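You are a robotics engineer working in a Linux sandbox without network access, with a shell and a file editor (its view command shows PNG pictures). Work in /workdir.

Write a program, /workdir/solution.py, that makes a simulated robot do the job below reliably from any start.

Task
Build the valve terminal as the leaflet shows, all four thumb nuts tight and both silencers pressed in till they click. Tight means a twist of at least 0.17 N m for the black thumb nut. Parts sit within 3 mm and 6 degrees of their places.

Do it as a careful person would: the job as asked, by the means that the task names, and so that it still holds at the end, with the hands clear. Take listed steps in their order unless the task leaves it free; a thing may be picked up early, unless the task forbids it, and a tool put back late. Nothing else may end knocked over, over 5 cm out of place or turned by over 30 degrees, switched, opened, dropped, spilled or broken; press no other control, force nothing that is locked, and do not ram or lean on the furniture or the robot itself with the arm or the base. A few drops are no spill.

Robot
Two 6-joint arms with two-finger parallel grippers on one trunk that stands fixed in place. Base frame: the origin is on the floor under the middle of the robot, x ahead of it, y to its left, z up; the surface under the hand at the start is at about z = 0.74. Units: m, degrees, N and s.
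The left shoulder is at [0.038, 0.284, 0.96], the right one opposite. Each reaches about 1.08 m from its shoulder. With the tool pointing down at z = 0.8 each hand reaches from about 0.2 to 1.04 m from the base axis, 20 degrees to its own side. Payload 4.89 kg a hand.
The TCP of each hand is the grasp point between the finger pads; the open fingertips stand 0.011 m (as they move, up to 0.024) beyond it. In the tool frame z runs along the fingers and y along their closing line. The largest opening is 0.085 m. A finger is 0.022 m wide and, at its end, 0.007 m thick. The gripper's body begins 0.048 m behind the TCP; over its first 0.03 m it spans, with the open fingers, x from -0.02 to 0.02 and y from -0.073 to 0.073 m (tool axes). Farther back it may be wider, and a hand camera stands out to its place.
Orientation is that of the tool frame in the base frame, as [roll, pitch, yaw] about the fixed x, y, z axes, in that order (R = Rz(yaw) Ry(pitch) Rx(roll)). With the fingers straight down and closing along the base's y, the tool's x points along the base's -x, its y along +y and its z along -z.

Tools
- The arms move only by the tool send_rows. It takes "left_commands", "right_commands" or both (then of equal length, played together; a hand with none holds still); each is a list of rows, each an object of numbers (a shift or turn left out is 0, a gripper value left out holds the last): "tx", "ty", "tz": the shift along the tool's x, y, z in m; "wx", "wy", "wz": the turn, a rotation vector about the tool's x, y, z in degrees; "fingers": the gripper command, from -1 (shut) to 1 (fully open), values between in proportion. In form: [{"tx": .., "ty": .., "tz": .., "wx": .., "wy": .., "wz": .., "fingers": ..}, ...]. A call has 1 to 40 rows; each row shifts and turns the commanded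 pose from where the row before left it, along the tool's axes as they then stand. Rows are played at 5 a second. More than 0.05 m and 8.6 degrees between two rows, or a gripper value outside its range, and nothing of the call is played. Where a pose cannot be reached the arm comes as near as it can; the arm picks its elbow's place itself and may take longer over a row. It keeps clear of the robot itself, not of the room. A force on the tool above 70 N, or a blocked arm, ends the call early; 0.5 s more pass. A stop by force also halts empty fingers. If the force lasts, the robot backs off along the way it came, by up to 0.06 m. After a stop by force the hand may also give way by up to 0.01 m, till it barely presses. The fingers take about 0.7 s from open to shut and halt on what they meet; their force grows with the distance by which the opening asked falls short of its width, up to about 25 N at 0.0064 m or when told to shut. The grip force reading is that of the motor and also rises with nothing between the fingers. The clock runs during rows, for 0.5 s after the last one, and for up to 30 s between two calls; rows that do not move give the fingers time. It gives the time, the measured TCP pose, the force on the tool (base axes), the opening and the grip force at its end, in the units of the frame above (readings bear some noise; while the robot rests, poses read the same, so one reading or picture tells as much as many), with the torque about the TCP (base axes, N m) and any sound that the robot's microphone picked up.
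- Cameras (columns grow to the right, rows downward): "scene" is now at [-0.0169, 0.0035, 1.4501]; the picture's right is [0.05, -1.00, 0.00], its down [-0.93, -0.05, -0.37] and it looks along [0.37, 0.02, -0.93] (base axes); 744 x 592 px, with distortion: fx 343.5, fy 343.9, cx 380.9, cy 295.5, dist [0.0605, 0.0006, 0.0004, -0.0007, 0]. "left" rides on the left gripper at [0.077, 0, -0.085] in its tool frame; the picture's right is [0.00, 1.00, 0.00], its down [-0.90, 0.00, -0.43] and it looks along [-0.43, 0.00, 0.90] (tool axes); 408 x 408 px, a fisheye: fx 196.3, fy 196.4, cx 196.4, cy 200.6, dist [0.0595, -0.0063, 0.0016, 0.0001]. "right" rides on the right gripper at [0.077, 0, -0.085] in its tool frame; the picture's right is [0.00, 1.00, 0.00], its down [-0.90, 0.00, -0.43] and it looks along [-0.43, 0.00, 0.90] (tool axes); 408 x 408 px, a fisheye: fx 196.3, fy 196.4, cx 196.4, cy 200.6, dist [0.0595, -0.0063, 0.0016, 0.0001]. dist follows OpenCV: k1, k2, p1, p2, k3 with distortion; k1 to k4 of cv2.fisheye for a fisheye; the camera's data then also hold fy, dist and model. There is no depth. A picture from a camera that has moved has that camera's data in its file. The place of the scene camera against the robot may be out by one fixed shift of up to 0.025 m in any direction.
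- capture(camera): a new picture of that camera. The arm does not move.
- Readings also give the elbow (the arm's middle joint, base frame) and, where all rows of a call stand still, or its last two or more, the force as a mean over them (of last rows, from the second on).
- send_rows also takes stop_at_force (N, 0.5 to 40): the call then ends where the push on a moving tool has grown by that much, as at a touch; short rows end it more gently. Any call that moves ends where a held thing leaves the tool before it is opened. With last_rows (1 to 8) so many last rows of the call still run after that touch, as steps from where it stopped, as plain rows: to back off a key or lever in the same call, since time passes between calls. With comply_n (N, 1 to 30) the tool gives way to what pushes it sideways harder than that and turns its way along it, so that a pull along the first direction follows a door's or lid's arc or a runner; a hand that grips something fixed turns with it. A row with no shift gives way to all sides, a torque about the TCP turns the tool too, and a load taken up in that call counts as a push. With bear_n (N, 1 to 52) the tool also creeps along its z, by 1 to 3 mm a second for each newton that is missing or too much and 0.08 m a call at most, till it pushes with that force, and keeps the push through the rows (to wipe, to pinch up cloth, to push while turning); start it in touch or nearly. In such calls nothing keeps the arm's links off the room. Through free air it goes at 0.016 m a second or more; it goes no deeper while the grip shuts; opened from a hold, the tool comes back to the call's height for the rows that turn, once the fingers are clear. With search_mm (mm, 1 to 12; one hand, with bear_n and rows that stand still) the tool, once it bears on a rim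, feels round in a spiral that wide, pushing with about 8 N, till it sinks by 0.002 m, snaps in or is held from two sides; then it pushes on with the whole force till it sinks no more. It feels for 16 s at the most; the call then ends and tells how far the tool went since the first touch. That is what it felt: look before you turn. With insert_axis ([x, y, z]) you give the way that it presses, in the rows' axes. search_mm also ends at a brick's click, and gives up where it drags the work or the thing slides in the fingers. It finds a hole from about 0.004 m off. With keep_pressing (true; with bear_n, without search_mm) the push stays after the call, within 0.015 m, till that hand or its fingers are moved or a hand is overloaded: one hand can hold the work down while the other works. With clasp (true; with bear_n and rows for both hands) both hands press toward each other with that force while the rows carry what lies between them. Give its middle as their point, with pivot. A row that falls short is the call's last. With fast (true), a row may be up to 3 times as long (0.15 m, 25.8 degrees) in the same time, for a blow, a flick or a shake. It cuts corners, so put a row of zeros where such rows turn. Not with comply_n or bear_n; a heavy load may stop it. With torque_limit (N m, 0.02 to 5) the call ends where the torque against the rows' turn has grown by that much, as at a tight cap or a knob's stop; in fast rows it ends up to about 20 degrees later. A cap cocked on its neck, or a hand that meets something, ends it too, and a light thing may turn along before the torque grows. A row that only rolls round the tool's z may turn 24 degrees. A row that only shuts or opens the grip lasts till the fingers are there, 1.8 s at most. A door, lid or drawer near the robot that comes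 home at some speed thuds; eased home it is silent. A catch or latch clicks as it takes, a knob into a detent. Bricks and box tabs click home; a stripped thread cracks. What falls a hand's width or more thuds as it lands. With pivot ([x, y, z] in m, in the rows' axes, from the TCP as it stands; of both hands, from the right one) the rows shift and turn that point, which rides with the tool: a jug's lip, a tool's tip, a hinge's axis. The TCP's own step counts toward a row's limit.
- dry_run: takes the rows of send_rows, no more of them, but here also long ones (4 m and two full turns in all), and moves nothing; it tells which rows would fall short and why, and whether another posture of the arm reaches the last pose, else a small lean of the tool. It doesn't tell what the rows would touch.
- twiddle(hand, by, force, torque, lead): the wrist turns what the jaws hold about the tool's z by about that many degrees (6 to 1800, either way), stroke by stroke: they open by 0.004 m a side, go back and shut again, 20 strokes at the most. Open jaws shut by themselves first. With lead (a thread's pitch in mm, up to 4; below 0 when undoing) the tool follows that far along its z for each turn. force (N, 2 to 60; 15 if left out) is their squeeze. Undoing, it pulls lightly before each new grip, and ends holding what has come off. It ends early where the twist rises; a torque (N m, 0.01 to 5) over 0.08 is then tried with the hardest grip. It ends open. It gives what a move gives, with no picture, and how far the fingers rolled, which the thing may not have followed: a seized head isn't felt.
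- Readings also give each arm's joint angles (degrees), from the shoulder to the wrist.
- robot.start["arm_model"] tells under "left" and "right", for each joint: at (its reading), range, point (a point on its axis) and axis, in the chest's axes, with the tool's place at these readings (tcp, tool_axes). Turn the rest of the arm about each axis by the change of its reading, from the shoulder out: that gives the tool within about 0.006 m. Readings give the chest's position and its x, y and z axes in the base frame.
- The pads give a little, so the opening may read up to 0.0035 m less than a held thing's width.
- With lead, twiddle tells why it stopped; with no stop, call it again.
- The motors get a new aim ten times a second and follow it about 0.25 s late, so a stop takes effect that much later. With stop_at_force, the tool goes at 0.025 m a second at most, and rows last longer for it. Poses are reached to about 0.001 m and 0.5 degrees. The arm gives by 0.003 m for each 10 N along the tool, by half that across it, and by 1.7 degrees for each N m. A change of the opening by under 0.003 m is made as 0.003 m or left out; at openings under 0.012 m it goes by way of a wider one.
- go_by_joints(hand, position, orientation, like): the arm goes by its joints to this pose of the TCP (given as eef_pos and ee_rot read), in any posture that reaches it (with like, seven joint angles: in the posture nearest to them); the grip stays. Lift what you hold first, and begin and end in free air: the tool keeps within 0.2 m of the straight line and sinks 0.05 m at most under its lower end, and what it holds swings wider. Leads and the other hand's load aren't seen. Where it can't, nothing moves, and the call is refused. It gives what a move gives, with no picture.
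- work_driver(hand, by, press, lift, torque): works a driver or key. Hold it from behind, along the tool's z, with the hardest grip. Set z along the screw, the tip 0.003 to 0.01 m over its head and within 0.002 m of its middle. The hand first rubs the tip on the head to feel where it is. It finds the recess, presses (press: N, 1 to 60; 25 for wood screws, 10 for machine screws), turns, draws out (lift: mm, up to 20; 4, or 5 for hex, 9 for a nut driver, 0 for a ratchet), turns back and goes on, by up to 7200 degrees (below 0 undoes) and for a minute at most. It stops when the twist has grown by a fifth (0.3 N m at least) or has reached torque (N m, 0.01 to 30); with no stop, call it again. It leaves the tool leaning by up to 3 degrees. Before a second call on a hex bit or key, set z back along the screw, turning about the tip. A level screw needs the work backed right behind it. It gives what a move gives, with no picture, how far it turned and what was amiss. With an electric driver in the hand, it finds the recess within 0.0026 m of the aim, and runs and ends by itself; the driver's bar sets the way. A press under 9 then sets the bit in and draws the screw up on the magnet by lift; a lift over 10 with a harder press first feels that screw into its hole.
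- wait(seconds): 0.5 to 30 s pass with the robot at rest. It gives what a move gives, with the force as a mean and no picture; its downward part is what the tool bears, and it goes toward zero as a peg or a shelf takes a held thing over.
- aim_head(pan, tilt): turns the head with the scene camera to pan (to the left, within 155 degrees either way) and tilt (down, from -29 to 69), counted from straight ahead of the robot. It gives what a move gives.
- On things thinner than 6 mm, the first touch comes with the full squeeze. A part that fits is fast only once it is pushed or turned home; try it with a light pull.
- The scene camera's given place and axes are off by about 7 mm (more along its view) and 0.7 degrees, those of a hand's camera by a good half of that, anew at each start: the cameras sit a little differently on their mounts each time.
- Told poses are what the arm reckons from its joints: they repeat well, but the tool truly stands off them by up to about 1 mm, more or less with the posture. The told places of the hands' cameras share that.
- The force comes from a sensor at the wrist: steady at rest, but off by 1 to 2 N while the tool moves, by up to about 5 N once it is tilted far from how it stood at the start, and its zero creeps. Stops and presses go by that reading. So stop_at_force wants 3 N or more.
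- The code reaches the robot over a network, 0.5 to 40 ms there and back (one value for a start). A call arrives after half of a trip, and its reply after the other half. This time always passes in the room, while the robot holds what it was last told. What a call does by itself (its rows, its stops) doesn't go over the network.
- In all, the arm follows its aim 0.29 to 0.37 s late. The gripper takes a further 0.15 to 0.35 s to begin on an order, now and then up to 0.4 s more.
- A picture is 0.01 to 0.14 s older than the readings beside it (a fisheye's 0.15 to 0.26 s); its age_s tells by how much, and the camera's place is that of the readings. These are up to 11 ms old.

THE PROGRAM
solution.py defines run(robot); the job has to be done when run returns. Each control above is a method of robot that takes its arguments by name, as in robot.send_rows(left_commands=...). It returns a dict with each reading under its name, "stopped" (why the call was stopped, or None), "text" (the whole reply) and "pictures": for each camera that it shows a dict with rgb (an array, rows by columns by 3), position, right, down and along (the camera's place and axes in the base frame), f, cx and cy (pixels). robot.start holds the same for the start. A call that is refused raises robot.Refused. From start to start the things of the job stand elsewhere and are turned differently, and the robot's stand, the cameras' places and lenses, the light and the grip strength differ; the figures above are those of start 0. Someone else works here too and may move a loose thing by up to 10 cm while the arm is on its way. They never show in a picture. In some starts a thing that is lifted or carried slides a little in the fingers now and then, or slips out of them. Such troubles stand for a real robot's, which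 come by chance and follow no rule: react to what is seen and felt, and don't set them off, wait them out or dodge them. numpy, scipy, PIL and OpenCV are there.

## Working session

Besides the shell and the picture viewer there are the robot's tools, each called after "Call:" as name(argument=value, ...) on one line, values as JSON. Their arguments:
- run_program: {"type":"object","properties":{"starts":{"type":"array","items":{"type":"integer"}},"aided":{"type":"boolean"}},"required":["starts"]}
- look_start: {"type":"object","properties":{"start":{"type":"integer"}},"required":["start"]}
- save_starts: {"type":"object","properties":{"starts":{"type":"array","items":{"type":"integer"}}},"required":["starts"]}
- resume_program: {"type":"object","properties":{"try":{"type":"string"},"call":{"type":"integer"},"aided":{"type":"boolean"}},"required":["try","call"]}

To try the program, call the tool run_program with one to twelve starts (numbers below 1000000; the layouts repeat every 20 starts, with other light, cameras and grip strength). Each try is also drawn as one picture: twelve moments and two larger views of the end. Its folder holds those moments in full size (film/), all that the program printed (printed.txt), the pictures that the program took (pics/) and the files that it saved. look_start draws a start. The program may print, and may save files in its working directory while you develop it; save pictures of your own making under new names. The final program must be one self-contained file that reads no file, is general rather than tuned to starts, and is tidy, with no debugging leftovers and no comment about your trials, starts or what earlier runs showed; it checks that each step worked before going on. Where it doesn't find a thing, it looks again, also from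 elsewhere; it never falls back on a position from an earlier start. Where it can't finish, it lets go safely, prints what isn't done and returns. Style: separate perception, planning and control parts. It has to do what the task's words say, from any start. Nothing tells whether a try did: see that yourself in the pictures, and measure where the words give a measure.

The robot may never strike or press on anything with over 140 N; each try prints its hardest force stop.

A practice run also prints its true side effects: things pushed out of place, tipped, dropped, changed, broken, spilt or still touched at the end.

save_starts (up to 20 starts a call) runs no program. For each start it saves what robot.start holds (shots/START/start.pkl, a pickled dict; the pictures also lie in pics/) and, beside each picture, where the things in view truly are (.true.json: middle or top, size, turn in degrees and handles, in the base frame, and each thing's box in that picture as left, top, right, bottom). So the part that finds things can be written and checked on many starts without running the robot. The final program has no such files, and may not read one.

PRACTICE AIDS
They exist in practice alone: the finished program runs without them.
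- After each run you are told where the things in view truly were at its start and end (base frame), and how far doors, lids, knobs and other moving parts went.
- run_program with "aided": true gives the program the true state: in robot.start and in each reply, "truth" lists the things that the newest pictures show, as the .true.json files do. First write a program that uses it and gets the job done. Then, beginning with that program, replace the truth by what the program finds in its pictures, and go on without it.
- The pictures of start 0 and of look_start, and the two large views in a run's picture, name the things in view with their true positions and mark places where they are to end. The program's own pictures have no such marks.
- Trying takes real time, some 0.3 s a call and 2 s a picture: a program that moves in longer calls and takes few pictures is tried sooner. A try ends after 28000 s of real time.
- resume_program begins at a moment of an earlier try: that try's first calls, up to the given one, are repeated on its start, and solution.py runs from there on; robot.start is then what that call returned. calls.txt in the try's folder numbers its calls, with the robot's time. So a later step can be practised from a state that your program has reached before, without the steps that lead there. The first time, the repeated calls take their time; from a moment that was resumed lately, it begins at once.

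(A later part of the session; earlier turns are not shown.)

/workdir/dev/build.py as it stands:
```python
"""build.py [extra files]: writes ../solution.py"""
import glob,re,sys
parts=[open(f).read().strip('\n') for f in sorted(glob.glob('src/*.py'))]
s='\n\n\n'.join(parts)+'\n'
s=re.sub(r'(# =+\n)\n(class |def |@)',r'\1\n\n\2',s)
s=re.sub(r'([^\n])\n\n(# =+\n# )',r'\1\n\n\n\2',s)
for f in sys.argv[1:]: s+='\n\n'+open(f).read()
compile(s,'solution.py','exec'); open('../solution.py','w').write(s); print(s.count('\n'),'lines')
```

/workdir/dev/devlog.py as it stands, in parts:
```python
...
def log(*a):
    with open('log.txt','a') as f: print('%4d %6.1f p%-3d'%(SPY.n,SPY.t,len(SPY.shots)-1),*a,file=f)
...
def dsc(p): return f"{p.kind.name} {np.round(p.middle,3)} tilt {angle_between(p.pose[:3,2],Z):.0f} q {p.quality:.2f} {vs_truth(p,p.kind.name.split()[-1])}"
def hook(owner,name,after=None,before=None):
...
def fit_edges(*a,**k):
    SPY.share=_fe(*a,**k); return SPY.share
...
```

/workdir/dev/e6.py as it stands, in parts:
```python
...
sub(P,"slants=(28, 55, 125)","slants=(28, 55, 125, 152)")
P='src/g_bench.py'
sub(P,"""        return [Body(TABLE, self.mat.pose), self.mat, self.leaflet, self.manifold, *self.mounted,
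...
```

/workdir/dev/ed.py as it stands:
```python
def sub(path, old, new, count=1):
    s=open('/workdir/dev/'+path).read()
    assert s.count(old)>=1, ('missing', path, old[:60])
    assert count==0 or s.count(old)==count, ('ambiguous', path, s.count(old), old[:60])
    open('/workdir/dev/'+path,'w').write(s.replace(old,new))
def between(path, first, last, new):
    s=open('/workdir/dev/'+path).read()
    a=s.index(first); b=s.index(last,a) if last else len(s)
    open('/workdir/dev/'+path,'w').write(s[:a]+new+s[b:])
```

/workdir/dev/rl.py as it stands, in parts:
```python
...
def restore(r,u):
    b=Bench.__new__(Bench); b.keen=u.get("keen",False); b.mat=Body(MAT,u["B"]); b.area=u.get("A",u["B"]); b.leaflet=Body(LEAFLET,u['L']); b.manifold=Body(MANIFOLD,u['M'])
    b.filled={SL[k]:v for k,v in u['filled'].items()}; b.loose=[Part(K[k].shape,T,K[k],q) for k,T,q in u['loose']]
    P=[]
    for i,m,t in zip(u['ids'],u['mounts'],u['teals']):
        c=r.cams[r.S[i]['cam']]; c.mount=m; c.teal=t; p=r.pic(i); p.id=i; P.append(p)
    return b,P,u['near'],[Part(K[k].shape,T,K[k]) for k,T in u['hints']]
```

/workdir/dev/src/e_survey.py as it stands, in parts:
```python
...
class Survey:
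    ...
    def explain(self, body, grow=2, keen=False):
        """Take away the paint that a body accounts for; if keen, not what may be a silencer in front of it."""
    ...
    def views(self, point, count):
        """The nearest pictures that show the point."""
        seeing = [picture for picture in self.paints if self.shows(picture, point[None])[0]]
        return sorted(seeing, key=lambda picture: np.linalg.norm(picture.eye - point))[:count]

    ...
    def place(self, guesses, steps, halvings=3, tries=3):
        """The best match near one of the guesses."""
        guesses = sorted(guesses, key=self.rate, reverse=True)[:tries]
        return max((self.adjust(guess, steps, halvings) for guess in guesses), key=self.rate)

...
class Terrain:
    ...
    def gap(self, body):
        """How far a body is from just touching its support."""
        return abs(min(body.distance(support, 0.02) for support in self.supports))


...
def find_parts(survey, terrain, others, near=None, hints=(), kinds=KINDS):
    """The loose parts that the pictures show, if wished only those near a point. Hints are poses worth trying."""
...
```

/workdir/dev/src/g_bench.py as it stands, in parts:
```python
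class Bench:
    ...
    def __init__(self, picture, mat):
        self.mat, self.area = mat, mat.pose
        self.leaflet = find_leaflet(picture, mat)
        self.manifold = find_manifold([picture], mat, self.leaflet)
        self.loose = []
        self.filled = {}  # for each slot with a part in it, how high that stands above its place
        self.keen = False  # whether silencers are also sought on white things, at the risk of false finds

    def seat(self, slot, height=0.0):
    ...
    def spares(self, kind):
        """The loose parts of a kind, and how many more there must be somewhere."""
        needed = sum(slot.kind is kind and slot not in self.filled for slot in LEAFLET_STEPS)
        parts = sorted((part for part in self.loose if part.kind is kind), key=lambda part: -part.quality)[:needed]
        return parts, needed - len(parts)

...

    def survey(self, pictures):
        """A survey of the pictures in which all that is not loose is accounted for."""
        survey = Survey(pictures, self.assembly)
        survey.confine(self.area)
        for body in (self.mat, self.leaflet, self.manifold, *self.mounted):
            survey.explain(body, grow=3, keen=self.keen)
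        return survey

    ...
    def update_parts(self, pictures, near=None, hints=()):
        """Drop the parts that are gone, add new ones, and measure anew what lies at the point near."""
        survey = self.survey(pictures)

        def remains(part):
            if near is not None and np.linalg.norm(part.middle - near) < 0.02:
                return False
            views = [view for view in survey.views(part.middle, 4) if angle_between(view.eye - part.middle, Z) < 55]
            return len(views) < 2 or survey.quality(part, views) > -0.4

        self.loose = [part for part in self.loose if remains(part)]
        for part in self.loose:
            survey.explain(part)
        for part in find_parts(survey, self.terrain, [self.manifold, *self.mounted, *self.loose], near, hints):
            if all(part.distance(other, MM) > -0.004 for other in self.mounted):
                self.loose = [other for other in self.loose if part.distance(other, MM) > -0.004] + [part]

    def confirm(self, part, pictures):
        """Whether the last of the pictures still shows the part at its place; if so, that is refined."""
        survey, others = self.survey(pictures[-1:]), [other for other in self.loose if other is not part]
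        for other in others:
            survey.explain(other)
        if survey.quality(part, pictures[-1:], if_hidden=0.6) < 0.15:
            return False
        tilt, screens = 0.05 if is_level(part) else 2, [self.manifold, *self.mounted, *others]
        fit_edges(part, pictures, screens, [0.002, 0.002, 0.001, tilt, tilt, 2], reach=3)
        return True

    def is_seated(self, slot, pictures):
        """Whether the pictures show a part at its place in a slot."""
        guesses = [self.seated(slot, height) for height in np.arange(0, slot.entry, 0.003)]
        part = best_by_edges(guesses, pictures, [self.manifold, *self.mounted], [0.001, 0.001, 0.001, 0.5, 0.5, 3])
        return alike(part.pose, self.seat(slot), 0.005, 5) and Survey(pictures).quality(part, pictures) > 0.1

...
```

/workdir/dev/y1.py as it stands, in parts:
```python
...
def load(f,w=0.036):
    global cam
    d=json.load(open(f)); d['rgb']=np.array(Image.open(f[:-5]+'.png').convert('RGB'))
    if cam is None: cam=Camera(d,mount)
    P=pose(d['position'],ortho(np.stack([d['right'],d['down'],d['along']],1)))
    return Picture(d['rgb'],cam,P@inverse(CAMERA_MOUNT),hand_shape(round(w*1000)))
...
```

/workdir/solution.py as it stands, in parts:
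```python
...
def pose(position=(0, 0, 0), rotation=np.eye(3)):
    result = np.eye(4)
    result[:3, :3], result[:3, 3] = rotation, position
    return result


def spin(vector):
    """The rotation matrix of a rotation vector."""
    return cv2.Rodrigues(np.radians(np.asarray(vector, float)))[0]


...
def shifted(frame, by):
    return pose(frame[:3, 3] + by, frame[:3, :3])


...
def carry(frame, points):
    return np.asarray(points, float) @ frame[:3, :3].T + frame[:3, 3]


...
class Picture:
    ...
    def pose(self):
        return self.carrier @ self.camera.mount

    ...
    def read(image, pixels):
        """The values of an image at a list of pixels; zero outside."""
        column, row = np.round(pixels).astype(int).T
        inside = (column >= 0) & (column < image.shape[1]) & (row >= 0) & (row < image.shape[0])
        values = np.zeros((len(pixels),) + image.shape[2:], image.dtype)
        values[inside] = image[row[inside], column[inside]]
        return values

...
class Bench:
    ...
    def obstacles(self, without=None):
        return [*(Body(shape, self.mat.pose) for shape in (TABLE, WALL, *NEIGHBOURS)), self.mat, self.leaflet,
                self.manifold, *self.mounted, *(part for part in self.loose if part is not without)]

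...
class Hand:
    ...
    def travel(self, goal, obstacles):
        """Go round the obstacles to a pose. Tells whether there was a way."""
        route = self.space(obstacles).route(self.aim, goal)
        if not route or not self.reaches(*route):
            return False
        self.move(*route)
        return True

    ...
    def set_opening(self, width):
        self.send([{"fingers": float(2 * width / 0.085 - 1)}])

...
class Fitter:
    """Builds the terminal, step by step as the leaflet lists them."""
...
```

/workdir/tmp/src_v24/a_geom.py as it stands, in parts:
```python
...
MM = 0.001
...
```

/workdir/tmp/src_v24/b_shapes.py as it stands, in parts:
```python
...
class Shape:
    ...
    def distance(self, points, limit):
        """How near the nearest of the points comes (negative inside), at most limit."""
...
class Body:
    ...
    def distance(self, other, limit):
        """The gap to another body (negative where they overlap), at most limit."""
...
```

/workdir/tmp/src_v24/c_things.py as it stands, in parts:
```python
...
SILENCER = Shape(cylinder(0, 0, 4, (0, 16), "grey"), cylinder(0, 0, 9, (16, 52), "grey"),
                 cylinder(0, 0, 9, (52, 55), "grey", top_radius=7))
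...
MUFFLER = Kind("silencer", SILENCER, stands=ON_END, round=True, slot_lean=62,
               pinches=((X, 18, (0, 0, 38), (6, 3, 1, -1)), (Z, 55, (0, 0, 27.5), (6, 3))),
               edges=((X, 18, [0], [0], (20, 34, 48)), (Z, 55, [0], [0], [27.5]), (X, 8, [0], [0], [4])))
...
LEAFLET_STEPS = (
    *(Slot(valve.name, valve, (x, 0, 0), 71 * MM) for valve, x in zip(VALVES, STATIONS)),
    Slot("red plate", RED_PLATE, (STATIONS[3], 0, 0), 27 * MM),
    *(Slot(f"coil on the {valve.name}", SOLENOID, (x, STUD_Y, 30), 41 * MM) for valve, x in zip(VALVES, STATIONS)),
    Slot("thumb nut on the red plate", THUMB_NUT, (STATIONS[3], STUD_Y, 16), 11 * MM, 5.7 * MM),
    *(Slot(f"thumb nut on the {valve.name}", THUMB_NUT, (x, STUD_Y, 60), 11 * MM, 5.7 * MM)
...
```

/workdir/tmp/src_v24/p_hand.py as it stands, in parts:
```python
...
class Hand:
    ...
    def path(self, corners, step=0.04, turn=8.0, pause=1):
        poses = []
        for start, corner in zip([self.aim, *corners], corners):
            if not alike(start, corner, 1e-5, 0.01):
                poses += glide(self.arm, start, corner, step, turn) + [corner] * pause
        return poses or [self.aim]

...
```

```bash
cd /workdir/dev; cat > /tmp/p3.py <<'E'
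import sys; sys.path.insert(0,'/workdir/dev'); from ed import *
sub('src/g_bench.py','''        self.keen = False  # whether silencers are also sought on white things, at the risk of false finds
''','')
sub('src/g_bench.py','''    def survey(self, pictures):
        """A survey of the pictures in which all that is not loose is accounted for."""
''','''    def survey(self, pictures, keen=False):
        """A survey of the pictures in which all that is not loose is accounted for."""
''')
sub('src/g_bench.py','''keen=self.keen)''','''keen=keen and body.shape is not SILENCER)''')
between('src/g_bench.py','''        for part in self.loose:
            survey.explain(part)
        for part in find_parts(''','''    def confirm(''','''        for part in self.loose:
            survey.explain(part)
        self.admit(find_parts(survey, self.terrain, [self.manifold, *self.mounted, *self.loose], near, hints))
        if self.spares(MUFFLER)[1] and all(slot in self.filled for slot in LEAFLET_STEPS if slot.kind is not MUFFLER):
            self.admit(self.faint_silencers(pictures, near, hints, survey.views))

    def admit(self, parts):
        """Count parts as loose ones, instead of any that were thought to lie in their place."""
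        for part in parts:
            if all(part.distance(other, MM) > -0.004 for other in self.mounted):
                self.loose = [other for other in self.loose if part.distance(other, MM) > -0.004] + [part]

    def faint_silencers(self, pictures, near, hints, views):
        """Silencers that lie on paper or metal. Their tint is a weak sign, so their edges have to show as well."""
        survey, terrain, others = self.survey(pictures, True), self.terrain, [self.manifold, *self.mounted, *self.loose]
        for part in self.loose:
            survey.explain(part)
        return [part for part in find_parts(survey, terrain, others, near, hints, [MUFFLER])
                if terrain.gap(part) < 0.003
                and fit_edges(replace(part), views(part.middle, 4), others, [1e-4] * 3 + [0.1] * 3, reach=2) > 0.37]

''')
sub('src/g_bench.py','''        survey, others = self.survey(pictures[-1:]), [other for other in self.loose if other is not part]
''','''        survey = self.survey(pictures[-1:], keen=part.kind is MUFFLER)
        others = [other for other in self.loose if other is not part]
''')
E
python /tmp/p3.py; sed -i 's/b.keen=u.get("keen",False); //' rl.py; cat src/p_hand.py | sed -n 1,175p; cat devlog.py
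```

```text
# =====================================================================================
# Control
# =====================================================================================

class Setback(Exception):
    """A step did not work out as planned."""


@dataclass(eq=False)
class Load(Part):
    """A held part; its pose is in the tool frame."""
    grasp: Grasp = None

    @property
    def slide(self):
        """How far the part is from where the fingers took it."""
        return np.linalg.norm(carry(self.grasp.pose, self.middle) - self.shape.middle)


class Hand:
    """One arm with its gripper and camera. Its aim is the pose that the arm was last told to take."""

    def __init__(self, robot, name):
        self.robot, self.name, self.reply = robot, name, robot.start
        self.arm = Arm(robot.start["arm_model"][name], np.array(robot.start["chest position"]))
        self.aim, self.load, self.camera = self.tool, None, None
        self.snaps = self.knocks = 0

    def reading(self, key):
        return self.reply[f"{self.name}_{key}"]

    @property
    def tool(self):
        rotation = Rotation.from_euler("xyz", self.reading("ee_rot"), degrees=True)
        return pose(self.reading("eef_pos"), rotation.as_matrix())

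    @property
    def width(self):
        return self.load.grasp.width if self.load else self.reading("width")

    def holds(self, width):
        return -0.0045 < self.reading("width") - width < 0.0025 and self.reading("grasp_force") > 2

    @property
    def grips_something(self):
        return self.reading("width") > 0.004 and self.reading("grasp_force") > 10

    def space(self, obstacles):
        return Space(self.arm, obstacles, self.width, self.load)

    def rows(self, poses):
        steps = [inverse(a) @ b for a, b in zip([self.aim, *poses], poses)]
        return [dict(zip(("tx", "ty", "tz", "wx", "wy", "wz"), np.r_[step[:3, 3], spin_of(step[:3, :3])].tolist()))
                for step in steps]

    def path(self, corners, step=0.04, turn=8.0, pause=1):
        poses = []
        for start, corner in zip([self.aim, *corners], corners):
            if not alike(start, corner, 1e-5, 0.01):
                poses += glide(self.arm, start, corner, step, turn) + [corner] * pause
        return poses or [self.aim]

    def send(self, rows, **options):
        """Play rows. Tells whether the robot stopped them early."""
        self.reply = self.robot.send_rows(**{f"{self.name}_commands": rows}, **options)
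        self.snaps += "heard: snap" in self.reply["text"]
        if self.load and not self.holds(self.load.grasp.width):
            name, self.aim, self.load = self.load.kind.name, self.tool, None
            raise Setback(f"the {name} slipped out of the fingers")
        return bool(self.reply["stopped"])

    def play(self, poses, **options):
        for first in range(0, len(poses), 40):
            batch = poses[first:first + 40]
            stopped = self.send(self.rows(batch), **options)
            self.aim = batch[-1]
            if stopped or not alike(self.aim, self.tool, 0.02, 10):
                return True
        return False

    def rest(self):
        """Wait till the arm stands still."""
        for _ in range(5):
            before = self.tool
            self.reply = self.robot.wait(seconds=0.5)
            if alike(before, self.tool, 0.0003, 0.15):
                return

    def reaches(self, *corners):
        """Whether the robot can follow a way without meeting itself."""
        rows = self.rows(self.path(corners, step=0.1, turn=25, pause=0))
        return len(rows) <= 40 and "every row" in self.robot.dry_run(**{f"{self.name}_commands": rows})["text"]

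    def move(self, *corners):
        """Go through free air, and make sure of having arrived."""
        for way in (corners, corners[-1:], corners[-1:]):
            stopped = self.play(self.path(way, pause=2))
            if stopped or gap(self.aim, self.tool)[0] > MM:
                self.rest()
            distance, angle = gap(self.aim, self.tool)
            if not stopped and distance < 1.2 * MM and angle < 0.7:
                error = inverse(self.aim) @ self.tool
                self.aim = self.aim @ pose(0.3 * error[:3, 3], spin(0.3 * spin_of(error[:3, :3])))
                return
            self.aim = self.tool
            if stopped:
                self.knocks += 1
                break
        if stopped or distance > 3 * MM:
            raise Setback("the arm did not get where it was sent")

    def travel(self, goal, obstacles):
        """Go round the obstacles to a pose. Tells whether there was a way."""
        route = self.space(obstacles).route(self.aim, goal)
        if not route or not self.reaches(*route):
            return False
        self.move(*route)
        return True

    def feel(self, goal, step=MM, force=4):
        """Go straight toward a pose till something is touched. Tells whether that happened."""
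        way = unit(goal[:3, 3] - self.aim[:3, 3])
        touched = self.play(self.path([goal], step), stop_at_force=force)
        if touched:
            self.aim = shifted(goal, way * ((self.tool - goal)[:3, 3] @ way))
        return touched

    def is_hemmed_in(self):
        """Whether something holds the load from both sides, across the fingers' closing line."""
        middle, across = self.aim, unit(np.cross(self.aim[:3, 1], Z))
        touches = [self.feel(shifted(middle, across * reach)) for reach in (0.006, -0.006)]
        self.move(middle)
        return all(touches)

    def roll(self, angle, per_row=24, advance=0.0, **options):
        """Turn about the fingers' axis, clockwise from above if positive.

        Gives the angle turned, and whether the torque limit ended the turn."""
        count, before = int(np.ceil(abs(angle) / per_row)) or 1, self.reading("joint angles")[-1]
        stopped = self.send([{"wz": float(angle / count), "tz": float(advance / count)}] * count + [{}] * 2, **options)
        resisted = stopped and "torque grew" in self.reply["text"]
        if stopped:
            self.rest()
        self.aim = self.tool if stopped else self.aim @ pose(Z * advance, spin(Z * angle))
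        return abs(self.reading("joint angles")[-1] - before), resisted

    def bear(self, force):
        self.send([{}] * 5, bear_n=force)
        self.aim = shifted(self.aim, Z * (self.tool - self.aim)[2, 3])

    def set_opening(self, width):
        self.send([{"fingers": float(2 * width / 0.085 - 1)}])

    def let_go(self, width):
        self.load = None
        self.set_opening(width)

    def withdraw(self, distance=STAND_OFF):
        self.move(backed(self.aim, distance))

    def picture(self):
        self.rest()
        data = self.robot.capture(camera=self.name)["pictures"][self.name]
        self.camera = self.camera or Camera(data, CAMERA_MOUNT)
        return Picture(data["rgb"], self.camera, self.tool, hand_shape(round(self.width / MM)))


# ---- development log (not part of the final program)
import time, pickle, resource, traceback, faulthandler
DOG=open("dog.txt","w")
class Spy:
    def __init__(s, robot): s.r=robot; s.start=robot.start; s.Refused=robot.Refused; s.n=0; s.t=0; s.truth=robot.start.get('truth'); s.last={}; s.pic=0; s.shots=[]
    def __getattr__(s, name):
        def call(**a):
            faulthandler.dump_traceback_later(900,exit=True,file=DOG); r=getattr(s.r,name)(**a); s.n+=1; s.t=r.get('t',s.t)
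            if name=='capture':
                s.truth=r.get('truth'); s.pic+=1; d=dict(r['pictures'][a['camera']]); d.update(cam=a['camera'],truth=s.truth,read={k:v for k,v in s.last.items() if k not in('pictures','truth','text')},t=s.t,n=s.n); s.shots.append(d)
            elif 't' in r: s.last=r
            extra=[l[:150] for l in r['text'].split('\n') if l.startswith('heard') or (l.startswith('stopped') and 'as was asked' not in l and 'amount asked' not in l) or 'fall short' in l or 'fell short' in l]
            if extra: log('      !',name,extra)
            return r
        return call
def log(*a):
    with open('log.txt','a') as f: print('%4d %6.1f p%-3d'%(SPY.n,SPY.t,len(SPY.shots)-1),*a,file=f)
def vs_truth(body,word=None):
    if not SPY.truth: return ''
    c=body.middle; T=[t for t in SPY.truth if word is None or word in t['name']]
    if not T: return 'unseen'
    t=min(T,key=lambda t:np.linalg.norm(np.array(t['centre'])-c)); yaw=Rotation.from_matrix(body.pose[:3,:3]).as_euler('xyz',degrees=True)[2]
    return f"[err {np.round((c-t['centre'])*1e3,1)} yaw {wrap(yaw-t['yaw']):.1f} tilt {angle_between(body.pose[:3,2],Z):.1f}/{t['tilt']}]"
def dsc(p): return f"{p.kind.name} {np.round(p.middle,3)} tilt {angle_between(p.pose[:3,2],Z):.0f} q {p.quality:.2f} {vs_truth(p,p.kind.name.split()[-1])}"
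def hook(owner,name,after=None,before=None):
    f=getattr(owner,name) if not isinstance(owner,dict) else owner[name]
    def g(*a,**k):
        if before: log(before(*a,**k))
        r=f(*a,**k)
        if after:
            try: m=after(r,*a,**k)
            except Exception as e: m=f'hook {name} {e!r}'
            if m: log(m)
        return r
    if isinstance(owner,dict): owner[name]=g
    else: setattr(owner,name,g)
G=globals()
_si=Setback.__init__
def _init(s,*a): _si(s,*a); log('SETBACK',*a)
Setback.__init__=_init
hook(G,'calibrate',lambda r,m,P: f"calibrate {len(P)} share {r:.2f} mount {np.round((inverse(CAMERA_MOUNT)@P[0].camera.mount)[:3,3]*1e3,1)} {np.round(spin_of((inverse(CAMERA_MOUNT)@P[0].camera.mount)[:3,:3]),2)} {vs_truth(m,'manifold')}")
hook(Bench,'refine_furniture',lambda r,b,P: f"furniture mat {np.round(b.mat.pose[:2,3],3)} {heading(b.mat.pose[:3,0]):.1f} leaflet {np.round(b.leaflet.pose[:2,3],3)} {heading(b.leaflet.pose[:3,0]):.1f}")
_up=Bench.update_parts
def _update(b,P,near=None,h=()):
    old=list(b.loose); SPY.shots[-1].setdefault('updates',[]).append(dict(ids=[p.id for p in P],mounts=[p.camera.mount for p in P],teals=[p.camera.teal for p in P],near=near,M=b.manifold.pose,B=b.mat.pose,A=b.area,L=b.leaflet.pose,filled={s.name:v for s,v in b.filled.items()},loose=[(p.kind.name,p.pose,p.quality) for p in old],hints=[(p.kind.name,p.pose) for p in h]))
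    _up(b,P,near,h)
    log(f"  update {len(P)} pics, {len(b.loose)} loose"+''.join('\n                    '+dsc(p) for p in b.loose if p not in old and not h))
Bench.update_parts=_update
_pic=Hand.picture
def _picture(s):
    p=_pic(s); p.id=len(SPY.shots)-1; return p
Hand.picture=_picture
hook(Lookout,'examine',lambda r,s,p: f"  examined {s.hand.name} {len(r[1])} "+dsc(r[0]))
hook(Lookout,'search_near',before=lambda s,p: f'search_near {np.round(p,3)}')
hook(Lookout,'sweep',before=lambda s: f'sweep {s.sweeps}')
hook(Fitter,'work_on',before=lambda s,slot: f'== {slot.name}   cpu {time.process_time():.0f}')
hook(Bench,'neighbour',lambda r,*a: f'  neighbour {r and r.name}')
hook(Fitter,'approach',lambda r,s,p,slot: '  NO PLAN' if not r else f"  plan {s.hand.name} w {r.grasp.width*1e3:.0f}/{r.grasp.opening*1e3:.0f} c {r.grasp.cost:.2f} lean {lean_of(p.pose@r.grasp.pose):.0f}>{lean_of(r.target@r.grasp.pose):.0f} final {r.final} {np.round(r.target[:3,3],3)}")
hook(Bench,'confirm',lambda r,b,p,P: f"  confirm {r} q {b.survey(P[-1:]).quality(p,P[-1:],0.6):.2f} "+dsc(p))
hook(Fitter,'take',lambda r,s,*a: f"  took w {s.hand.reading('width')} f {s.hand.reading('grasp_force')}")
_ml=measure_load
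def measure_load(load,pic):
    r=_ml(load,pic); e=r@inverse(load.pose); c=carry(r,load.shape.middle)-load.middle; SPY.shots[-1]['load']=(load.kind.name,load.pose,r,load.grasp.width); SPY.shots[-1]['mount']=pic.camera.mount
    log(f"  load d {np.round(c*1e3,1)} {np.round(spin_of(e[:3,:3]),1)} {vs_truth(Body(load.shape,pic.carrier@r),load.kind.name.split()[-1])}"); return r
_fe=fit_edges
def fit_edges(*a,**k):
    SPY.share=_fe(*a,**k); return SPY.share
_tm=Bench.track_manifold
def _track(b,P,o=()):
    old=b.manifold.pose; r=_tm(b,P,o); e=inverse(old)@b.manifold.pose; SPY.shots[-1].update(M=b.manifold.pose,mount=P[0].camera.mount,filled={s.name:h for s,h in b.filled.items()})
    log(f"  track {SPY.share:.2f} d {np.round(e[:2,3]*1e3,1)} {spin_of(e[:3,:3])[2]:.2f}"); return r
Bench.track_manifold=_track
_be=best_by_edges
def best_by_edges(*a,**k):
    SPY.best=_be(*a,**k); return SPY.best
hook(Bench,'is_seated',lambda r,b,s,P: "  misfit %.1f %.1f %s"%(gap(SPY.best.pose,b.seat(s))[0]*1e3,gap(SPY.best.pose,b.seat(s))[1],r))
_feel=Hand.feel
def _f(s,goal,step=MM,force=4):
    r=_feel(s,goal,step,force)
    if r or step==MM: log(f"    feel {r} short {np.round((s.tool-goal)[:3,3]*1e3,1)} F {s.reading('force')}")
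    return r
Hand.feel=_f
TURN=[0]
hook(Fitter,'screw',lambda r,*a: f'    screwed {TURN[0]/360:.2f}',lambda *a: TURN.__setitem__(0,0) or '    screw')
hook(Hand,'roll',lambda r,s,a,**k: a>0 and (TURN.__setitem__(0,TURN[0]+r[0]) or r[1] or k['torque_limit']>0.1) and f"    roll {a:.0f}: {r[0]:.0f} {r[1]} turns {TURN[0]/360:.2f} limit {k['torque_limit']:.2f} F {s.reading('force')} w {s.reading('width')} {s.reading('grasp_force')}")
hook(Hand,'bear',lambda r,s,f: f"    bear {f} snaps {s.snaps} z {s.tool[2,3]:.4f} F {s.reading('force')}")
hook(Bench,'hindrance',lambda r,*a: f'  hindrance {r and dsc(r)}')
hook(Bench,'regain_manifold',lambda r,b,P: f"  regain {vs_truth(b.manifold,'manifold')}")
hook(Fitter,'set_down',lambda r,s,f: '  set down')
_bd=Fitter.build
def _build(s):
    try: _bd(s)
    except Setback: raise
    except Exception: log('CRASH',traceback.format_exc()); raise
Fitter.build=_build
_run=run
def run(robot):
    global SPY
    np.set_printoptions(precision=4,suppress=True,linewidth=200)
    SPY=Spy(robot); t0=time.time()
    try: _run(SPY)
    except Exception: log(traceback.format_exc()); raise
    finally:
        log('END real',round(time.time()-t0),'cpu',round(time.process_time()),'MB',resource.getrusage(resource.RUSAGE_SELF).ru_maxrss//1024)
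        faulthandler.cancel_dump_traceback_later(); pickle.dump(SPY.shots,open('shots.pkl','wb'))
hook(Bench,'measure_coil',lambda r,b,s,P: "  coil swing %.1f"%gap(r,b.seat(s))[1])
```

```bash
cd /workdir/dev; cat > sil.py <<'E'

# ---- development harness: only some steps; silencers are let go over white things
_mount=Fitter.mount; _wo=Fitter.work_on; RNG=None; COUNT=collections.Counter()
def _work(s,slot):
    global RNG
    _wo(s,slot)
def _m(s,slot,spun):
    hand,b=s.hand,s.bench
    if slot.kind is MUFFLER and COUNT[slot]<2:
        COUNT[slot]+=1
        for _ in range(8):
            which=RNG.choice(['label','leaflet','manifold'] if len(LEAFLET_STEPS)==2 else ['manifold','manifold','leaflet'])
            if which=='label': p=carry(b.mat.pose,(RNG.uniform(-0.08,0.04),-0.143,0.045))
            elif which=='leaflet': p=carry(b.leaflet.pose,(RNG.uniform(-0.15,0.15),-0.115,0.12))
            else: p=carry(b.manifold.pose,(RNG.uniform(-0.11,0.11),RNG.uniform(-0.04,0.03),0.11))
            for yaw in (0,40,-40,90,-90,180):
                tool=pose(hand.aim[:3,3],spin(Z*yaw)@hand.aim[:3,:3]); tool=shifted(tool,p-carry(tool,hand.load.middle))
                if hand.travel(tool,b.obstacles()):
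                    log('DROP',which,np.round(p,3)); s.last_handled=hand.tool[:3,3]; hand.set_opening(hand.width+0.012); return
    return _mount(s,slot,spun)
Fitter.mount=_m
_run2=run
def run(robot):
    global RNG,LEAFLET_STEPS
    RNG=np.random.default_rng(int(abs(robot.start['left_eef_pos'][0])*1e4+abs(robot.start['right_eef_pos'][1])*1e7))
    LEAFLET_STEPS=(LEAFLET_STEPS[:4] if RNG.random()<0.5 else ())+LEAFLET_STEPS[-2:]
    _run2(robot)
hook(Bench,'faint_silencers',lambda r,*a:'  faint '+' | '.join(dsc(p) for p in r))
E
python build.py devlog.py sil.py; awk 'length>120' src/*.py; python -c "import ast;ast.parse(open('/workdir/solution.py').read())"
```

```text
2358 lines
```

Call:
run_program(starts=[161,162,163,167,168,170,173,179], aided=true)

```text
start 161: the program ran to its end; ended at 698 s after 430 calls; force stops 0; side effects: none; picture: runs/031_start161/film.png
truly, at the start (base frame, m): valve manifold middle [0.52, 0.049, 0.806], turned 96.0 degrees; blue valve middle [0.656, 0.231, 0.774], turned 141.0 degrees; solenoid coil middle [0.522, 0.401, 0.767], turned -25.0 degrees; green valve middle [0.671, -0.032, 0.774], turned 60.0 degrees; solenoid coil middle [0.615, 0.39, 0.767], turned -120.0 degrees; orange valve middle [0.63, 0.479, 0.772], turned -10.0 degrees; solenoid coil middle [0.396, 0.191, 0.767], turned 28.0 degrees; red blanking plate middle [0.664, -0.321, 0.76], turned -12.0 degrees; black thumb nut middle [0.559, -0.26, 0.759], turned -105.0 degrees; black thumb nut middle [0.396, -0.032, 0.759], turned -149.0 degrees; black thumb nut middle [0.59, -0.192, 0.759], turned -157.0 degrees; black thumb nut middle [0.438, -0.258, 0.759], turned 144.0 degrees; white silencer middle [0.465, -0.201, 0.779],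 turned 4.0 degrees; white silencer middle [0.687, 0.046, 0.779], turned -78.0 degrees; valve terminal leaflet middle [0.83, 0.185, 0.873], turned -91.0 degrees; valve terminal board middle [0.542, 0.063, 0.755], turned -88.0 degrees
truly, at the end (base frame, m): valve manifold middle [0.52, 0.049, 0.806], turned 96.0 degrees; blue valve middle [0.656, 0.231, 0.774], turned 141.0 degrees; solenoid coil middle [0.522, 0.401, 0.767], turned -25.0 degrees; green valve middle [0.671, -0.032, 0.774], turned 60.0 degrees; solenoid coil middle [0.615, 0.39, 0.767], turned -120.0 degrees; orange valve middle [0.63, 0.479, 0.772], turned -10.0 degrees; solenoid coil middle [0.396, 0.191, 0.767], turned 28.0 degrees; red blanking plate middle [0.664, -0.321, 0.76], turned -12.0 degrees; black thumb nut middle [0.559, -0.26, 0.759], turned -105.0 degrees; black thumb nut middle [0.396, -0.032, 0.759], turned -149.0 degrees; black thumb nut middle [0.59, -0.192, 0.759], turned -157.0 degrees; black thumb nut middle [0.438, -0.258, 0.759], turned 144.0 degrees; white silencer middle [0.533, 0.161, 0.82], turned 17.0 degrees; white silencer middle [0.483, 0.155, 0.82], turned -68.0 degrees
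silencer 1: the silencer slipped out of the fingers
silencer 1: the silencer slipped out of the fingers
silencer 2: the silencer slipped out of the fingers
silencer 2: the silencer slipped out of the fingers
The valve terminal is built.

start 162: the program ran to its end; ended at 919 s after 608 calls; force stops 0; side effects: none; picture: runs/031_start162/film.png
truly, at the start (base frame, m): valve manifold middle [0.437, -0.14, 0.806], turned -89.0 degrees; blue valve middle [0.451, 0.136, 0.774], turned -84.0 degrees; solenoid coil middle [0.242, -0.149, 0.767], turned -135.0 degrees; green valve middle [0.333, 0.192, 0.774], turned -87.0 degrees; solenoid coil middle [0.242, 0.152, 0.767], turned -39.0 degrees; orange valve middle [0.472, 0.243, 0.774], turned -22.0 degrees; solenoid coil middle [0.54, 0.186, 0.767], turned -97.0 degrees; red blanking plate middle [0.416, -0.371, 0.76], turned -46.0 degrees; black thumb nut middle [0.244, -0.068, 0.759], turned -5.0 degrees; black thumb nut middle [0.311, -0.167, 0.759], turned 163.0 degrees; black thumb nut middle [0.539, -0.281, 0.759], turned 76.0 degrees; black thumb nut middle [0.259, -0.24, 0.759], turned 80.0 degrees; white silencer middle [0.53, -0.158, 0.779], turned -50.0 degrees; white silencer middle [0.488, -0.547, 0.767], turned -143.0 degrees; valve terminal leaflet middle [0.672, -0.186, 0.873], turned -91.0 degrees; valve terminal board middle [0.387, -0.141, 0.755], turned -89.0 degrees
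truly, at the end (base frame, m): valve manifold middle [0.437, -0.14, 0.806], turned -89.0 degrees; blue valve middle [0.434, -0.036, 0.812], turned -89.0 degrees; solenoid coil middle [0.242, -0.149, 0.767], turned -135.0 degrees; green valve middle [0.437, -0.088, 0.812], turned -89.0 degrees; solenoid coil middle [0.242, 0.151, 0.767], turned -39.0 degrees; orange valve middle [0.437, -0.14, 0.812], turned -89.0 degrees; solenoid coil middle [0.54, 0.186, 0.767], turned -97.0 degrees; red blanking plate middle [0.438, -0.192, 0.798], turned -89.0 degrees; black thumb nut middle [0.244, -0.068, 0.759], turned -5.0 degrees; black thumb nut middle [0.311, -0.167, 0.759], turned 163.0 degrees; black thumb nut middle [0.539, -0.281, 0.759], turned 76.0 degrees; black thumb nut middle [0.259, -0.24, 0.759], turned 80.0 degrees; white silencer middle [0.415, -0.25, 0.82], turned -86.0 degrees; white silencer middle [0.465, -0.249, 0.82], turned -130.0 degrees
silencer 1: the silencer slipped out of the fingers
silencer 1: the silencer slipped out of the fingers
silencer 2: the silencer slipped out of the fingers
silencer 2: the silencer slipped out of the fingers
The valve terminal is built.

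start 163: the program ran to its end; ended at 648 s after 437 calls; force stops 0; side effects: none; picture: runs/031_start163/film.png
truly, at the start (base frame, m): valve manifold middle [0.583, 0.08, 0.806], turned -90.0 degrees; blue valve middle [0.634, 0.297, 0.774], turned 95.0 degrees; solenoid coil middle [0.592, 0.347, 0.767], turned 80.0 degrees; green valve middle [0.409, 0.226, 0.774], turned -141.0 degrees; solenoid coil middle [0.487, 0.235, 0.767], turned -177.0 degrees; orange valve middle [0.461, 0.31, 0.774], turned -100.0 degrees; solenoid coil middle [0.435, 0.117, 0.767], turned 107.0 degrees; red blanking plate middle [0.393, -0.116, 0.76], turned -26.0 degrees; black thumb nut middle [0.451, -0.33, 0.752], turned 111.0 degrees; black thumb nut middle [0.632, -0.279, 0.759], turned 34.0 degrees; black thumb nut middle [0.544, -0.132, 0.759], turned 15.0 degrees; black thumb nut middle [0.487, 0.019, 0.759], turned 36.0 degrees; white silencer middle [0.688, -0.165, 0.779], turned -88.0 degrees; white silencer middle [0.406, -0.015, 0.779], turned 77.0 degrees; valve terminal leaflet middle [0.864, 0.011, 0.873], turned -83.0 degrees; valve terminal board middle [0.533, 0.08, 0.755], turned -90.0 degrees
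truly, at the end (base frame, m): valve manifold middle [0.583, 0.08, 0.806], turned -90.0 degrees; blue valve middle [0.634, 0.297, 0.774], turned 95.0 degrees; solenoid coil middle [0.592, 0.347, 0.767], turned 81.0 degrees; green valve middle [0.409, 0.226, 0.774], turned -141.0 degrees; solenoid coil middle [0.487, 0.235, 0.767], turned -177.0 degrees; orange valve middle [0.461, 0.31, 0.774], turned -100.0 degrees; solenoid coil middle [0.435, 0.117, 0.767], turned 107.0 degrees; red blanking plate middle [0.393, -0.116, 0.76], turned -26.0 degrees; black thumb nut middle [0.451, -0.33, 0.752], turned 111.0 degrees; black thumb nut middle [0.632, -0.279, 0.759], turned 34.0 degrees; black thumb nut middle [0.544, -0.132, 0.759], turned 15.0 degrees; black thumb nut middle [0.487, 0.019, 0.759], turned 36.0 degrees; white silencer middle [0.608, -0.03, 0.82], turned -78.0 degrees; white silencer middle [0.558, -0.03, 0.82], turned -86.0 degrees
silencer 1: the silencer slipped out of the fingers
silencer 1: the silencer slipped out of the fingers
silencer 2: the silencer slipped out of the fingers
silencer 2: the silencer slipped out of the fingers
The valve terminal is built.

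start 167: the program ran to its end; ended at 834 s after 592 calls; force stops 0; side effects: none; picture: runs/031_start167/film.png
truly, at the start (base frame, m): valve manifold middle [0.439, -0.016, 0.806], turned 20.0 degrees; blue valve middle [0.428, 0.213, 0.774], turned -5.0 degrees; solenoid coil middle [0.333, 0.193, 0.767], turned -101.0 degrees; green valve middle [0.583, 0.157, 0.774], turned -128.0 degrees; solenoid coil middle [0.451, 0.355, 0.767], turned 135.0 degrees; orange valve middle [0.356, 0.334, 0.774], turned 91.0 degrees; solenoid coil middle [0.495, 0.177, 0.767], turned 22.0 degrees; red blanking plate middle [0.463, -0.403, 0.76], turned 116.0 degrees; black thumb nut middle [0.525, -0.189, 0.759], turned -21.0 degrees; black thumb nut middle [0.468, -0.294, 0.759], turned -67.0 degrees; black thumb nut middle [0.32, -0.308, 0.759], turned -132.0 degrees; black thumb nut middle [0.315, -0.411, 0.759], turned -130.0 degrees; white silencer middle [0.505, -0.327, 0.779], turned -94.0 degrees; white silencer middle [0.323, -0.209, 0.779], turned 98.0 degrees; valve terminal leaflet middle [0.79, -0.084, 0.873], turned -100.0 degrees; valve terminal board middle [0.451, -0.037, 0.755], turned -93.0 degrees
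truly, at the end (base frame, m): valve manifold middle [0.439, -0.016, 0.806], turned 20.0 degrees; blue valve middle [0.428, 0.213, 0.774], turned -5.0 degrees; solenoid coil middle [0.333, 0.193, 0.767], turned -101.0 degrees; green valve middle [0.583, 0.157, 0.774], turned -128.0 degrees; solenoid coil middle [0.451, 0.355, 0.767], turned 135.0 degrees; orange valve middle [0.356, 0.334, 0.774], turned 91.0 degrees; solenoid coil middle [0.495, 0.177, 0.767], turned 22.0 degrees; red blanking plate middle [0.463, -0.403, 0.76], turned 116.0 degrees; black thumb nut middle [0.525, -0.189, 0.759], turned -21.0 degrees; black thumb nut middle [0.468, -0.294, 0.759], turned -67.0 degrees; black thumb nut middle [0.32, -0.308, 0.759], turned -132.0 degrees; black thumb nut middle [0.315, -0.411, 0.759], turned -130.0 degrees; white silencer middle [0.534, 0.045, 0.82], turned -91.0 degrees
silencer 1: the silencer slipped out of the fingers
silencer 1: the silencer slipped out of the fingers
silencer 2: the silencer slipped out of the fingers
silencer 2: the silencer slipped out of the fingers
Stopping: no silencer can be found
Not done: silencer 2

start 168: the program ran to its end; ended at 631 s after 431 calls; force stops 0; side effects: none; picture: runs/031_start168/film.png
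truly, at the start (base frame, m): valve manifold middle [0.512, 0.051, 0.806], turned 174.0 degrees; blue valve middle [0.431, 0.41, 0.774], turned -9.0 degrees; solenoid coil middle [0.588, 0.405, 0.767], turned -86.0 degrees; green valve middle [0.626, 0.276, 0.774], turned 101.0 degrees; solenoid coil middle [0.635, 0.329, 0.767], turned 96.0 degrees; orange valve middle [0.352, 0.404, 0.774], turned -172.0 degrees; solenoid coil middle [0.4, 0.187, 0.767], turned -34.0 degrees; red blanking plate middle [0.385, -0.073, 0.76], turned -86.0 degrees; black thumb nut middle [0.642, -0.076, 0.759], turned 159.0 degrees; black thumb nut middle [0.605, -0.17, 0.759], turned -6.0 degrees; black thumb nut middle [0.604, -0.319, 0.759], turned 105.0 degrees; black thumb nut middle [0.589, -0.241, 0.759], turned 90.0 degrees; white silencer middle [0.408, -0.318, 0.779], turned -48.0 degrees; white silencer middle [0.362, -0.165, 0.779], turned 6.0 degrees; valve terminal leaflet middle [0.817, -0.076, 0.873], turned -97.0 degrees; valve terminal board middle [0.483, 0.01, 0.755], turned -89.0 degrees
truly, at the end (base frame, m): valve manifold middle [0.512, 0.051, 0.806], turned 174.0 degrees; blue valve middle [0.431, 0.41, 0.774], turned -9.0 degrees; solenoid coil middle [0.588, 0.405, 0.767], turned -86.0 degrees; green valve middle [0.626, 0.276, 0.774], turned 101.0 degrees; solenoid coil middle [0.636, 0.329, 0.767], turned 96.0 degrees; orange valve middle [0.352, 0.404, 0.774], turned -172.0 degrees; solenoid coil middle [0.4, 0.187, 0.767], turned -34.0 degrees; red blanking plate middle [0.385, -0.073, 0.76], turned -86.0 degrees; black thumb nut middle [0.642, -0.076, 0.759], turned 159.0 degrees; black thumb nut middle [0.605, -0.17, 0.759], turned -6.0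 degrees; black thumb nut middle [0.604, -0.319, 0.759], turned 105.0 degrees; black thumb nut middle [0.589, -0.241, 0.759], turned 90.0 degrees; white silencer middle [0.405, 0.086, 0.82], turned -42.0 degrees; white silencer middle [0.401, 0.037, 0.82], turned -51.0 degrees
silencer 1: the silencer slipped out of the fingers
silencer 1: the silencer slipped out of the fingers
silencer 2: the silencer slipped out of the fingers
silencer 2: the silencer slipped out of the fingers
The valve terminal is built.

start 170: the program ran to its end; ended at 1599 s after 1031 calls; force stops 0; side effects: none; picture: runs/031_start170/film.png
truly, at the start (base frame, m): valve manifold middle [0.736, -0.053, 0.806], turned -89.0 degrees; blue valve middle [0.601, 0.074, 0.774], turned -129.0 degrees; solenoid coil middle [0.658, 0.313, 0.767], turned 68.0 degrees; green valve middle [0.752, 0.157, 0.774], turned -93.0 degrees; solenoid coil middle [0.827, 0.114, 0.767], turned 3.0 degrees; orange valve middle [0.759, 0.311, 0.774], turned -148.0 degrees; solenoid coil middle [0.572, 0.34, 0.767], turned -167.0 degrees; red blanking plate middle [0.829, -0.442, 0.76], turned 102.0 degrees; black thumb nut middle [0.535, -0.251, 0.759], turned 136.0 degrees; black thumb nut middle [0.842, -0.357, 0.759], turned -16.0 degrees; black thumb nut middle [0.556, -0.161, 0.759], turned 153.0 degrees; black thumb nut middle [0.785, -0.316, 0.759], turned 68.0 degrees; white silencer middle [0.613, -0.068, 0.779], turned -153.0 degrees; white silencer middle [0.855, -0.183, 0.767], turned 37.0 degrees; valve terminal board middle [0.686, -0.054, 0.755], turned -89.0 degrees
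truly, at the end (base frame, m): valve manifold middle [0.736, -0.053, 0.806], turned -89.0 degrees; blue valve middle [0.735, 0.051, 0.812], turned -89.0 degrees; solenoid coil middle [0.658, 0.313, 0.767], turned 68.0 degrees; green valve middle [0.736, -0.002, 0.812], turned -89.0 degrees; solenoid coil middle [0.827, 0.114, 0.767], turned 3.0 degrees; orange valve middle [0.737, -0.054, 0.812], turned -89.0 degrees; solenoid coil middle [0.572, 0.34, 0.767], turned -167.0 degrees; red blanking plate middle [0.738, -0.105, 0.798], turned -89.0 degrees; black thumb nut middle [0.535, -0.251, 0.759], turned 136.0 degrees; black thumb nut middle [0.842, -0.357, 0.759], turned -16.0 degrees; black thumb nut middle [0.556, -0.161, 0.759], turned 153.0 degrees; black thumb nut middle [0.785, -0.316, 0.759], turned 68.0 degrees; white silencer middle [0.818, 0.075, 0.764], turned 38.0 degrees; white silencer middle [0.764, -0.163, 0.82], turned 154.0 degrees
silencer 1: the silencer slipped out of the fingers
silencer 1: the silencer slipped out of the fingers
silencer 1: the silencer is no longer where it was seen
silencer 1: the silencer is no longer where it was seen
Stopping: no silencer can be found
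Not done: silencer 2

start 173: the program ran to its end; ended at 2573 s after 1198 calls; force stops 0; side effects: none; picture: runs/031_start173/film.png
truly, at the start (base frame, m): valve manifold middle [0.745, 0.017, 0.806], turned -89.0 degrees; blue valve middle [0.602, 0.075, 0.774], turned -87.0 degrees; solenoid coil middle [0.668, 0.299, 0.767], turned 114.0 degrees; green valve middle [0.843, 0.126, 0.774], turned 7.0 degrees; solenoid coil middle [0.863, 0.313, 0.763], turned 101.0 degrees; orange valve middle [0.726, 0.397, 0.774], turned 68.0 degrees; solenoid coil middle [0.593, 0.281, 0.767], turned -55.0 degrees; red blanking plate middle [0.558, -0.229, 0.76], turned 155.0 degrees; black thumb nut middle [0.644, 0.006, 0.759], turned -174.0 degrees; black thumb nut middle [0.677, -0.361, 0.759], turned -94.0 degrees; black thumb nut middle [0.574, -0.108, 0.759], turned 118.0 degrees; black thumb nut middle [0.638, -0.037, 0.759], turned 7.0 degrees; white silencer middle [0.739, -0.341, 0.779], turned -84.0 degrees; white silencer middle [0.821, -0.338, 0.779], turned 68.0 degrees; valve terminal board middle [0.695, 0.016, 0.755], turned -89.0 degrees
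truly, at the end (base frame, m): valve manifold middle [0.745, 0.017, 0.806], turned -89.0 degrees; blue valve middle [0.744, 0.121, 0.812], turned -89.0 degrees; solenoid coil middle [0.668, 0.299, 0.767], turned 114.0 degrees; green valve middle [0.744, 0.069, 0.812], turned -89.0 degrees; solenoid coil middle [0.863, 0.313, 0.763], turned 101.0 degrees; orange valve middle [0.745, 0.017, 0.812], turned -90.0 degrees; solenoid coil middle [0.593, 0.281, 0.767], turned -55.0 degrees; red blanking plate middle [0.745, -0.036, 0.798], turned -89.0 degrees; black thumb nut middle [0.644, 0.006, 0.759], turned -174.0 degrees; black thumb nut middle [0.677, -0.361, 0.759], turned -94.0 degrees; black thumb nut middle [0.574, -0.108, 0.759], turned 118.0 degrees; black thumb nut middle [0.638, -0.037, 0.759], turned 7.0 degrees; white silencer middle [0.598, -0.205, 0.761], turned -32.0 degrees; white silencer middle [0.719, 0.041, 0.799], turned 94.0 degrees
red plate: the red plate is no longer where it was seen
silencer 1: the silencer slipped out of the fingers
silencer 1: the silencer is no longer where it was seen
silencer 1: the silencer is no longer where it was seen
silencer 1: the silencer is no longer where it was seen
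silencer 1: the silencer is no longer where it was seen
silencer 1: the silencer is no longer where it was seen
silencer 1: the silencer is no longer where it was seen
orange valve: the silencer is no longer where it was seen
silencer 1: the silencer slipped out of the fingers
silencer 1: the silencer is no longer where it was seen
silencer 1: the silencer is no longer where it was seen
silencer 1: the silencer is no longer where it was seen
silencer 1: the silencer is no longer where it was seen
green valve: the silencer is no longer where it was seen
silencer 1: the silencer went down beside its place
silencer 1: the silencer is no longer where it was seen
silencer 1: the silencer is no longer where it was seen
silencer 1: the silencer is no longer where it was seen
silencer 1: the silencer is no longer where it was seen
Stopping: the silencer 1 could not be fitted
Not done: silencer 1, silencer 2

start 179: the program ran to its end; ended at 1301 s after 714 calls; force stops 0; side effects: none; picture: runs/031_start179/film.png
truly, at the start (base frame, m): valve manifold middle [0.794, -0.023, 0.806], turned -90.0 degrees; blue valve middle [0.893, 0.177, 0.774], turned 49.0 degrees; solenoid coil middle [0.662, 0.04, 0.767], turned 29.0 degrees; green valve middle [0.785, 0.163, 0.774], turned 79.0 degrees; solenoid coil middle [0.616, 0.365, 0.767], turned -59.0 degrees; orange valve middle [0.674, 0.3, 0.774], turned -92.0 degrees; solenoid coil middle [0.723, 0.368, 0.767], turned -156.0 degrees; red blanking plate middle [0.821, -0.282, 0.76], turned 16.0 degrees; black thumb nut middle [0.9, -0.296, 0.759], turned -142.0 degrees; black thumb nut middle [0.601, -0.33, 0.759], turned -82.0 degrees; black thumb nut middle [0.761, -0.394, 0.759], turned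 8.0 degrees; black thumb nut middle [0.668, -0.337, 0.759], turned -113.0 degrees; white silencer middle [0.597, -0.17, 0.779], turned -108.0 degrees; white silencer middle [0.754, -0.295, 0.779], turned -166.0 degrees; valve terminal board middle [0.744, -0.023, 0.755], turned -90.0 degrees
truly, at the end (base frame, m): valve manifold middle [0.794, -0.023, 0.806], turned -90.0 degrees; blue valve middle [0.893, 0.177, 0.774], turned 49.0 degrees; solenoid coil middle [0.662, 0.04, 0.767], turned 29.0 degrees; green valve middle [0.785, 0.163, 0.774], turned 79.0 degrees; solenoid coil middle [0.616, 0.365, 0.767], turned -59.0 degrees; orange valve middle [0.674, 0.3, 0.774], turned -92.0 degrees; solenoid coil middle [0.723, 0.368, 0.767], turned -156.0 degrees; red blanking plate middle [0.821, -0.281, 0.76], turned 16.0 degrees; black thumb nut middle [0.9, -0.296, 0.759], turned -142.0 degrees; black thumb nut middle [0.601, -0.33, 0.759], turned -82.0 degrees; black thumb nut middle [0.761, -0.394, 0.759], turned 8.0 degrees; black thumb nut middle [0.668, -0.337, 0.759], turned -113.0 degrees; white silencer middle [0.818, -0.133, 0.82], turned -97.0 degrees; white silencer middle [0.768, -0.133, 0.82], turned 46.0 degrees
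silencer 1: the silencer slipped out of the fingers
silencer 1: there is no way to take the silencer
silencer 1: the silencer slipped out of the fingers
silencer 2: the silencer slipped out of the fingers
silencer 2: the silencer is no longer where it was seen
silencer 2: the silencer slipped out of the fingers
silencer 2: the silencer is no longer where it was seen
silencer 2: the silencer is no longer where it was seen
The valve terminal is built.
```

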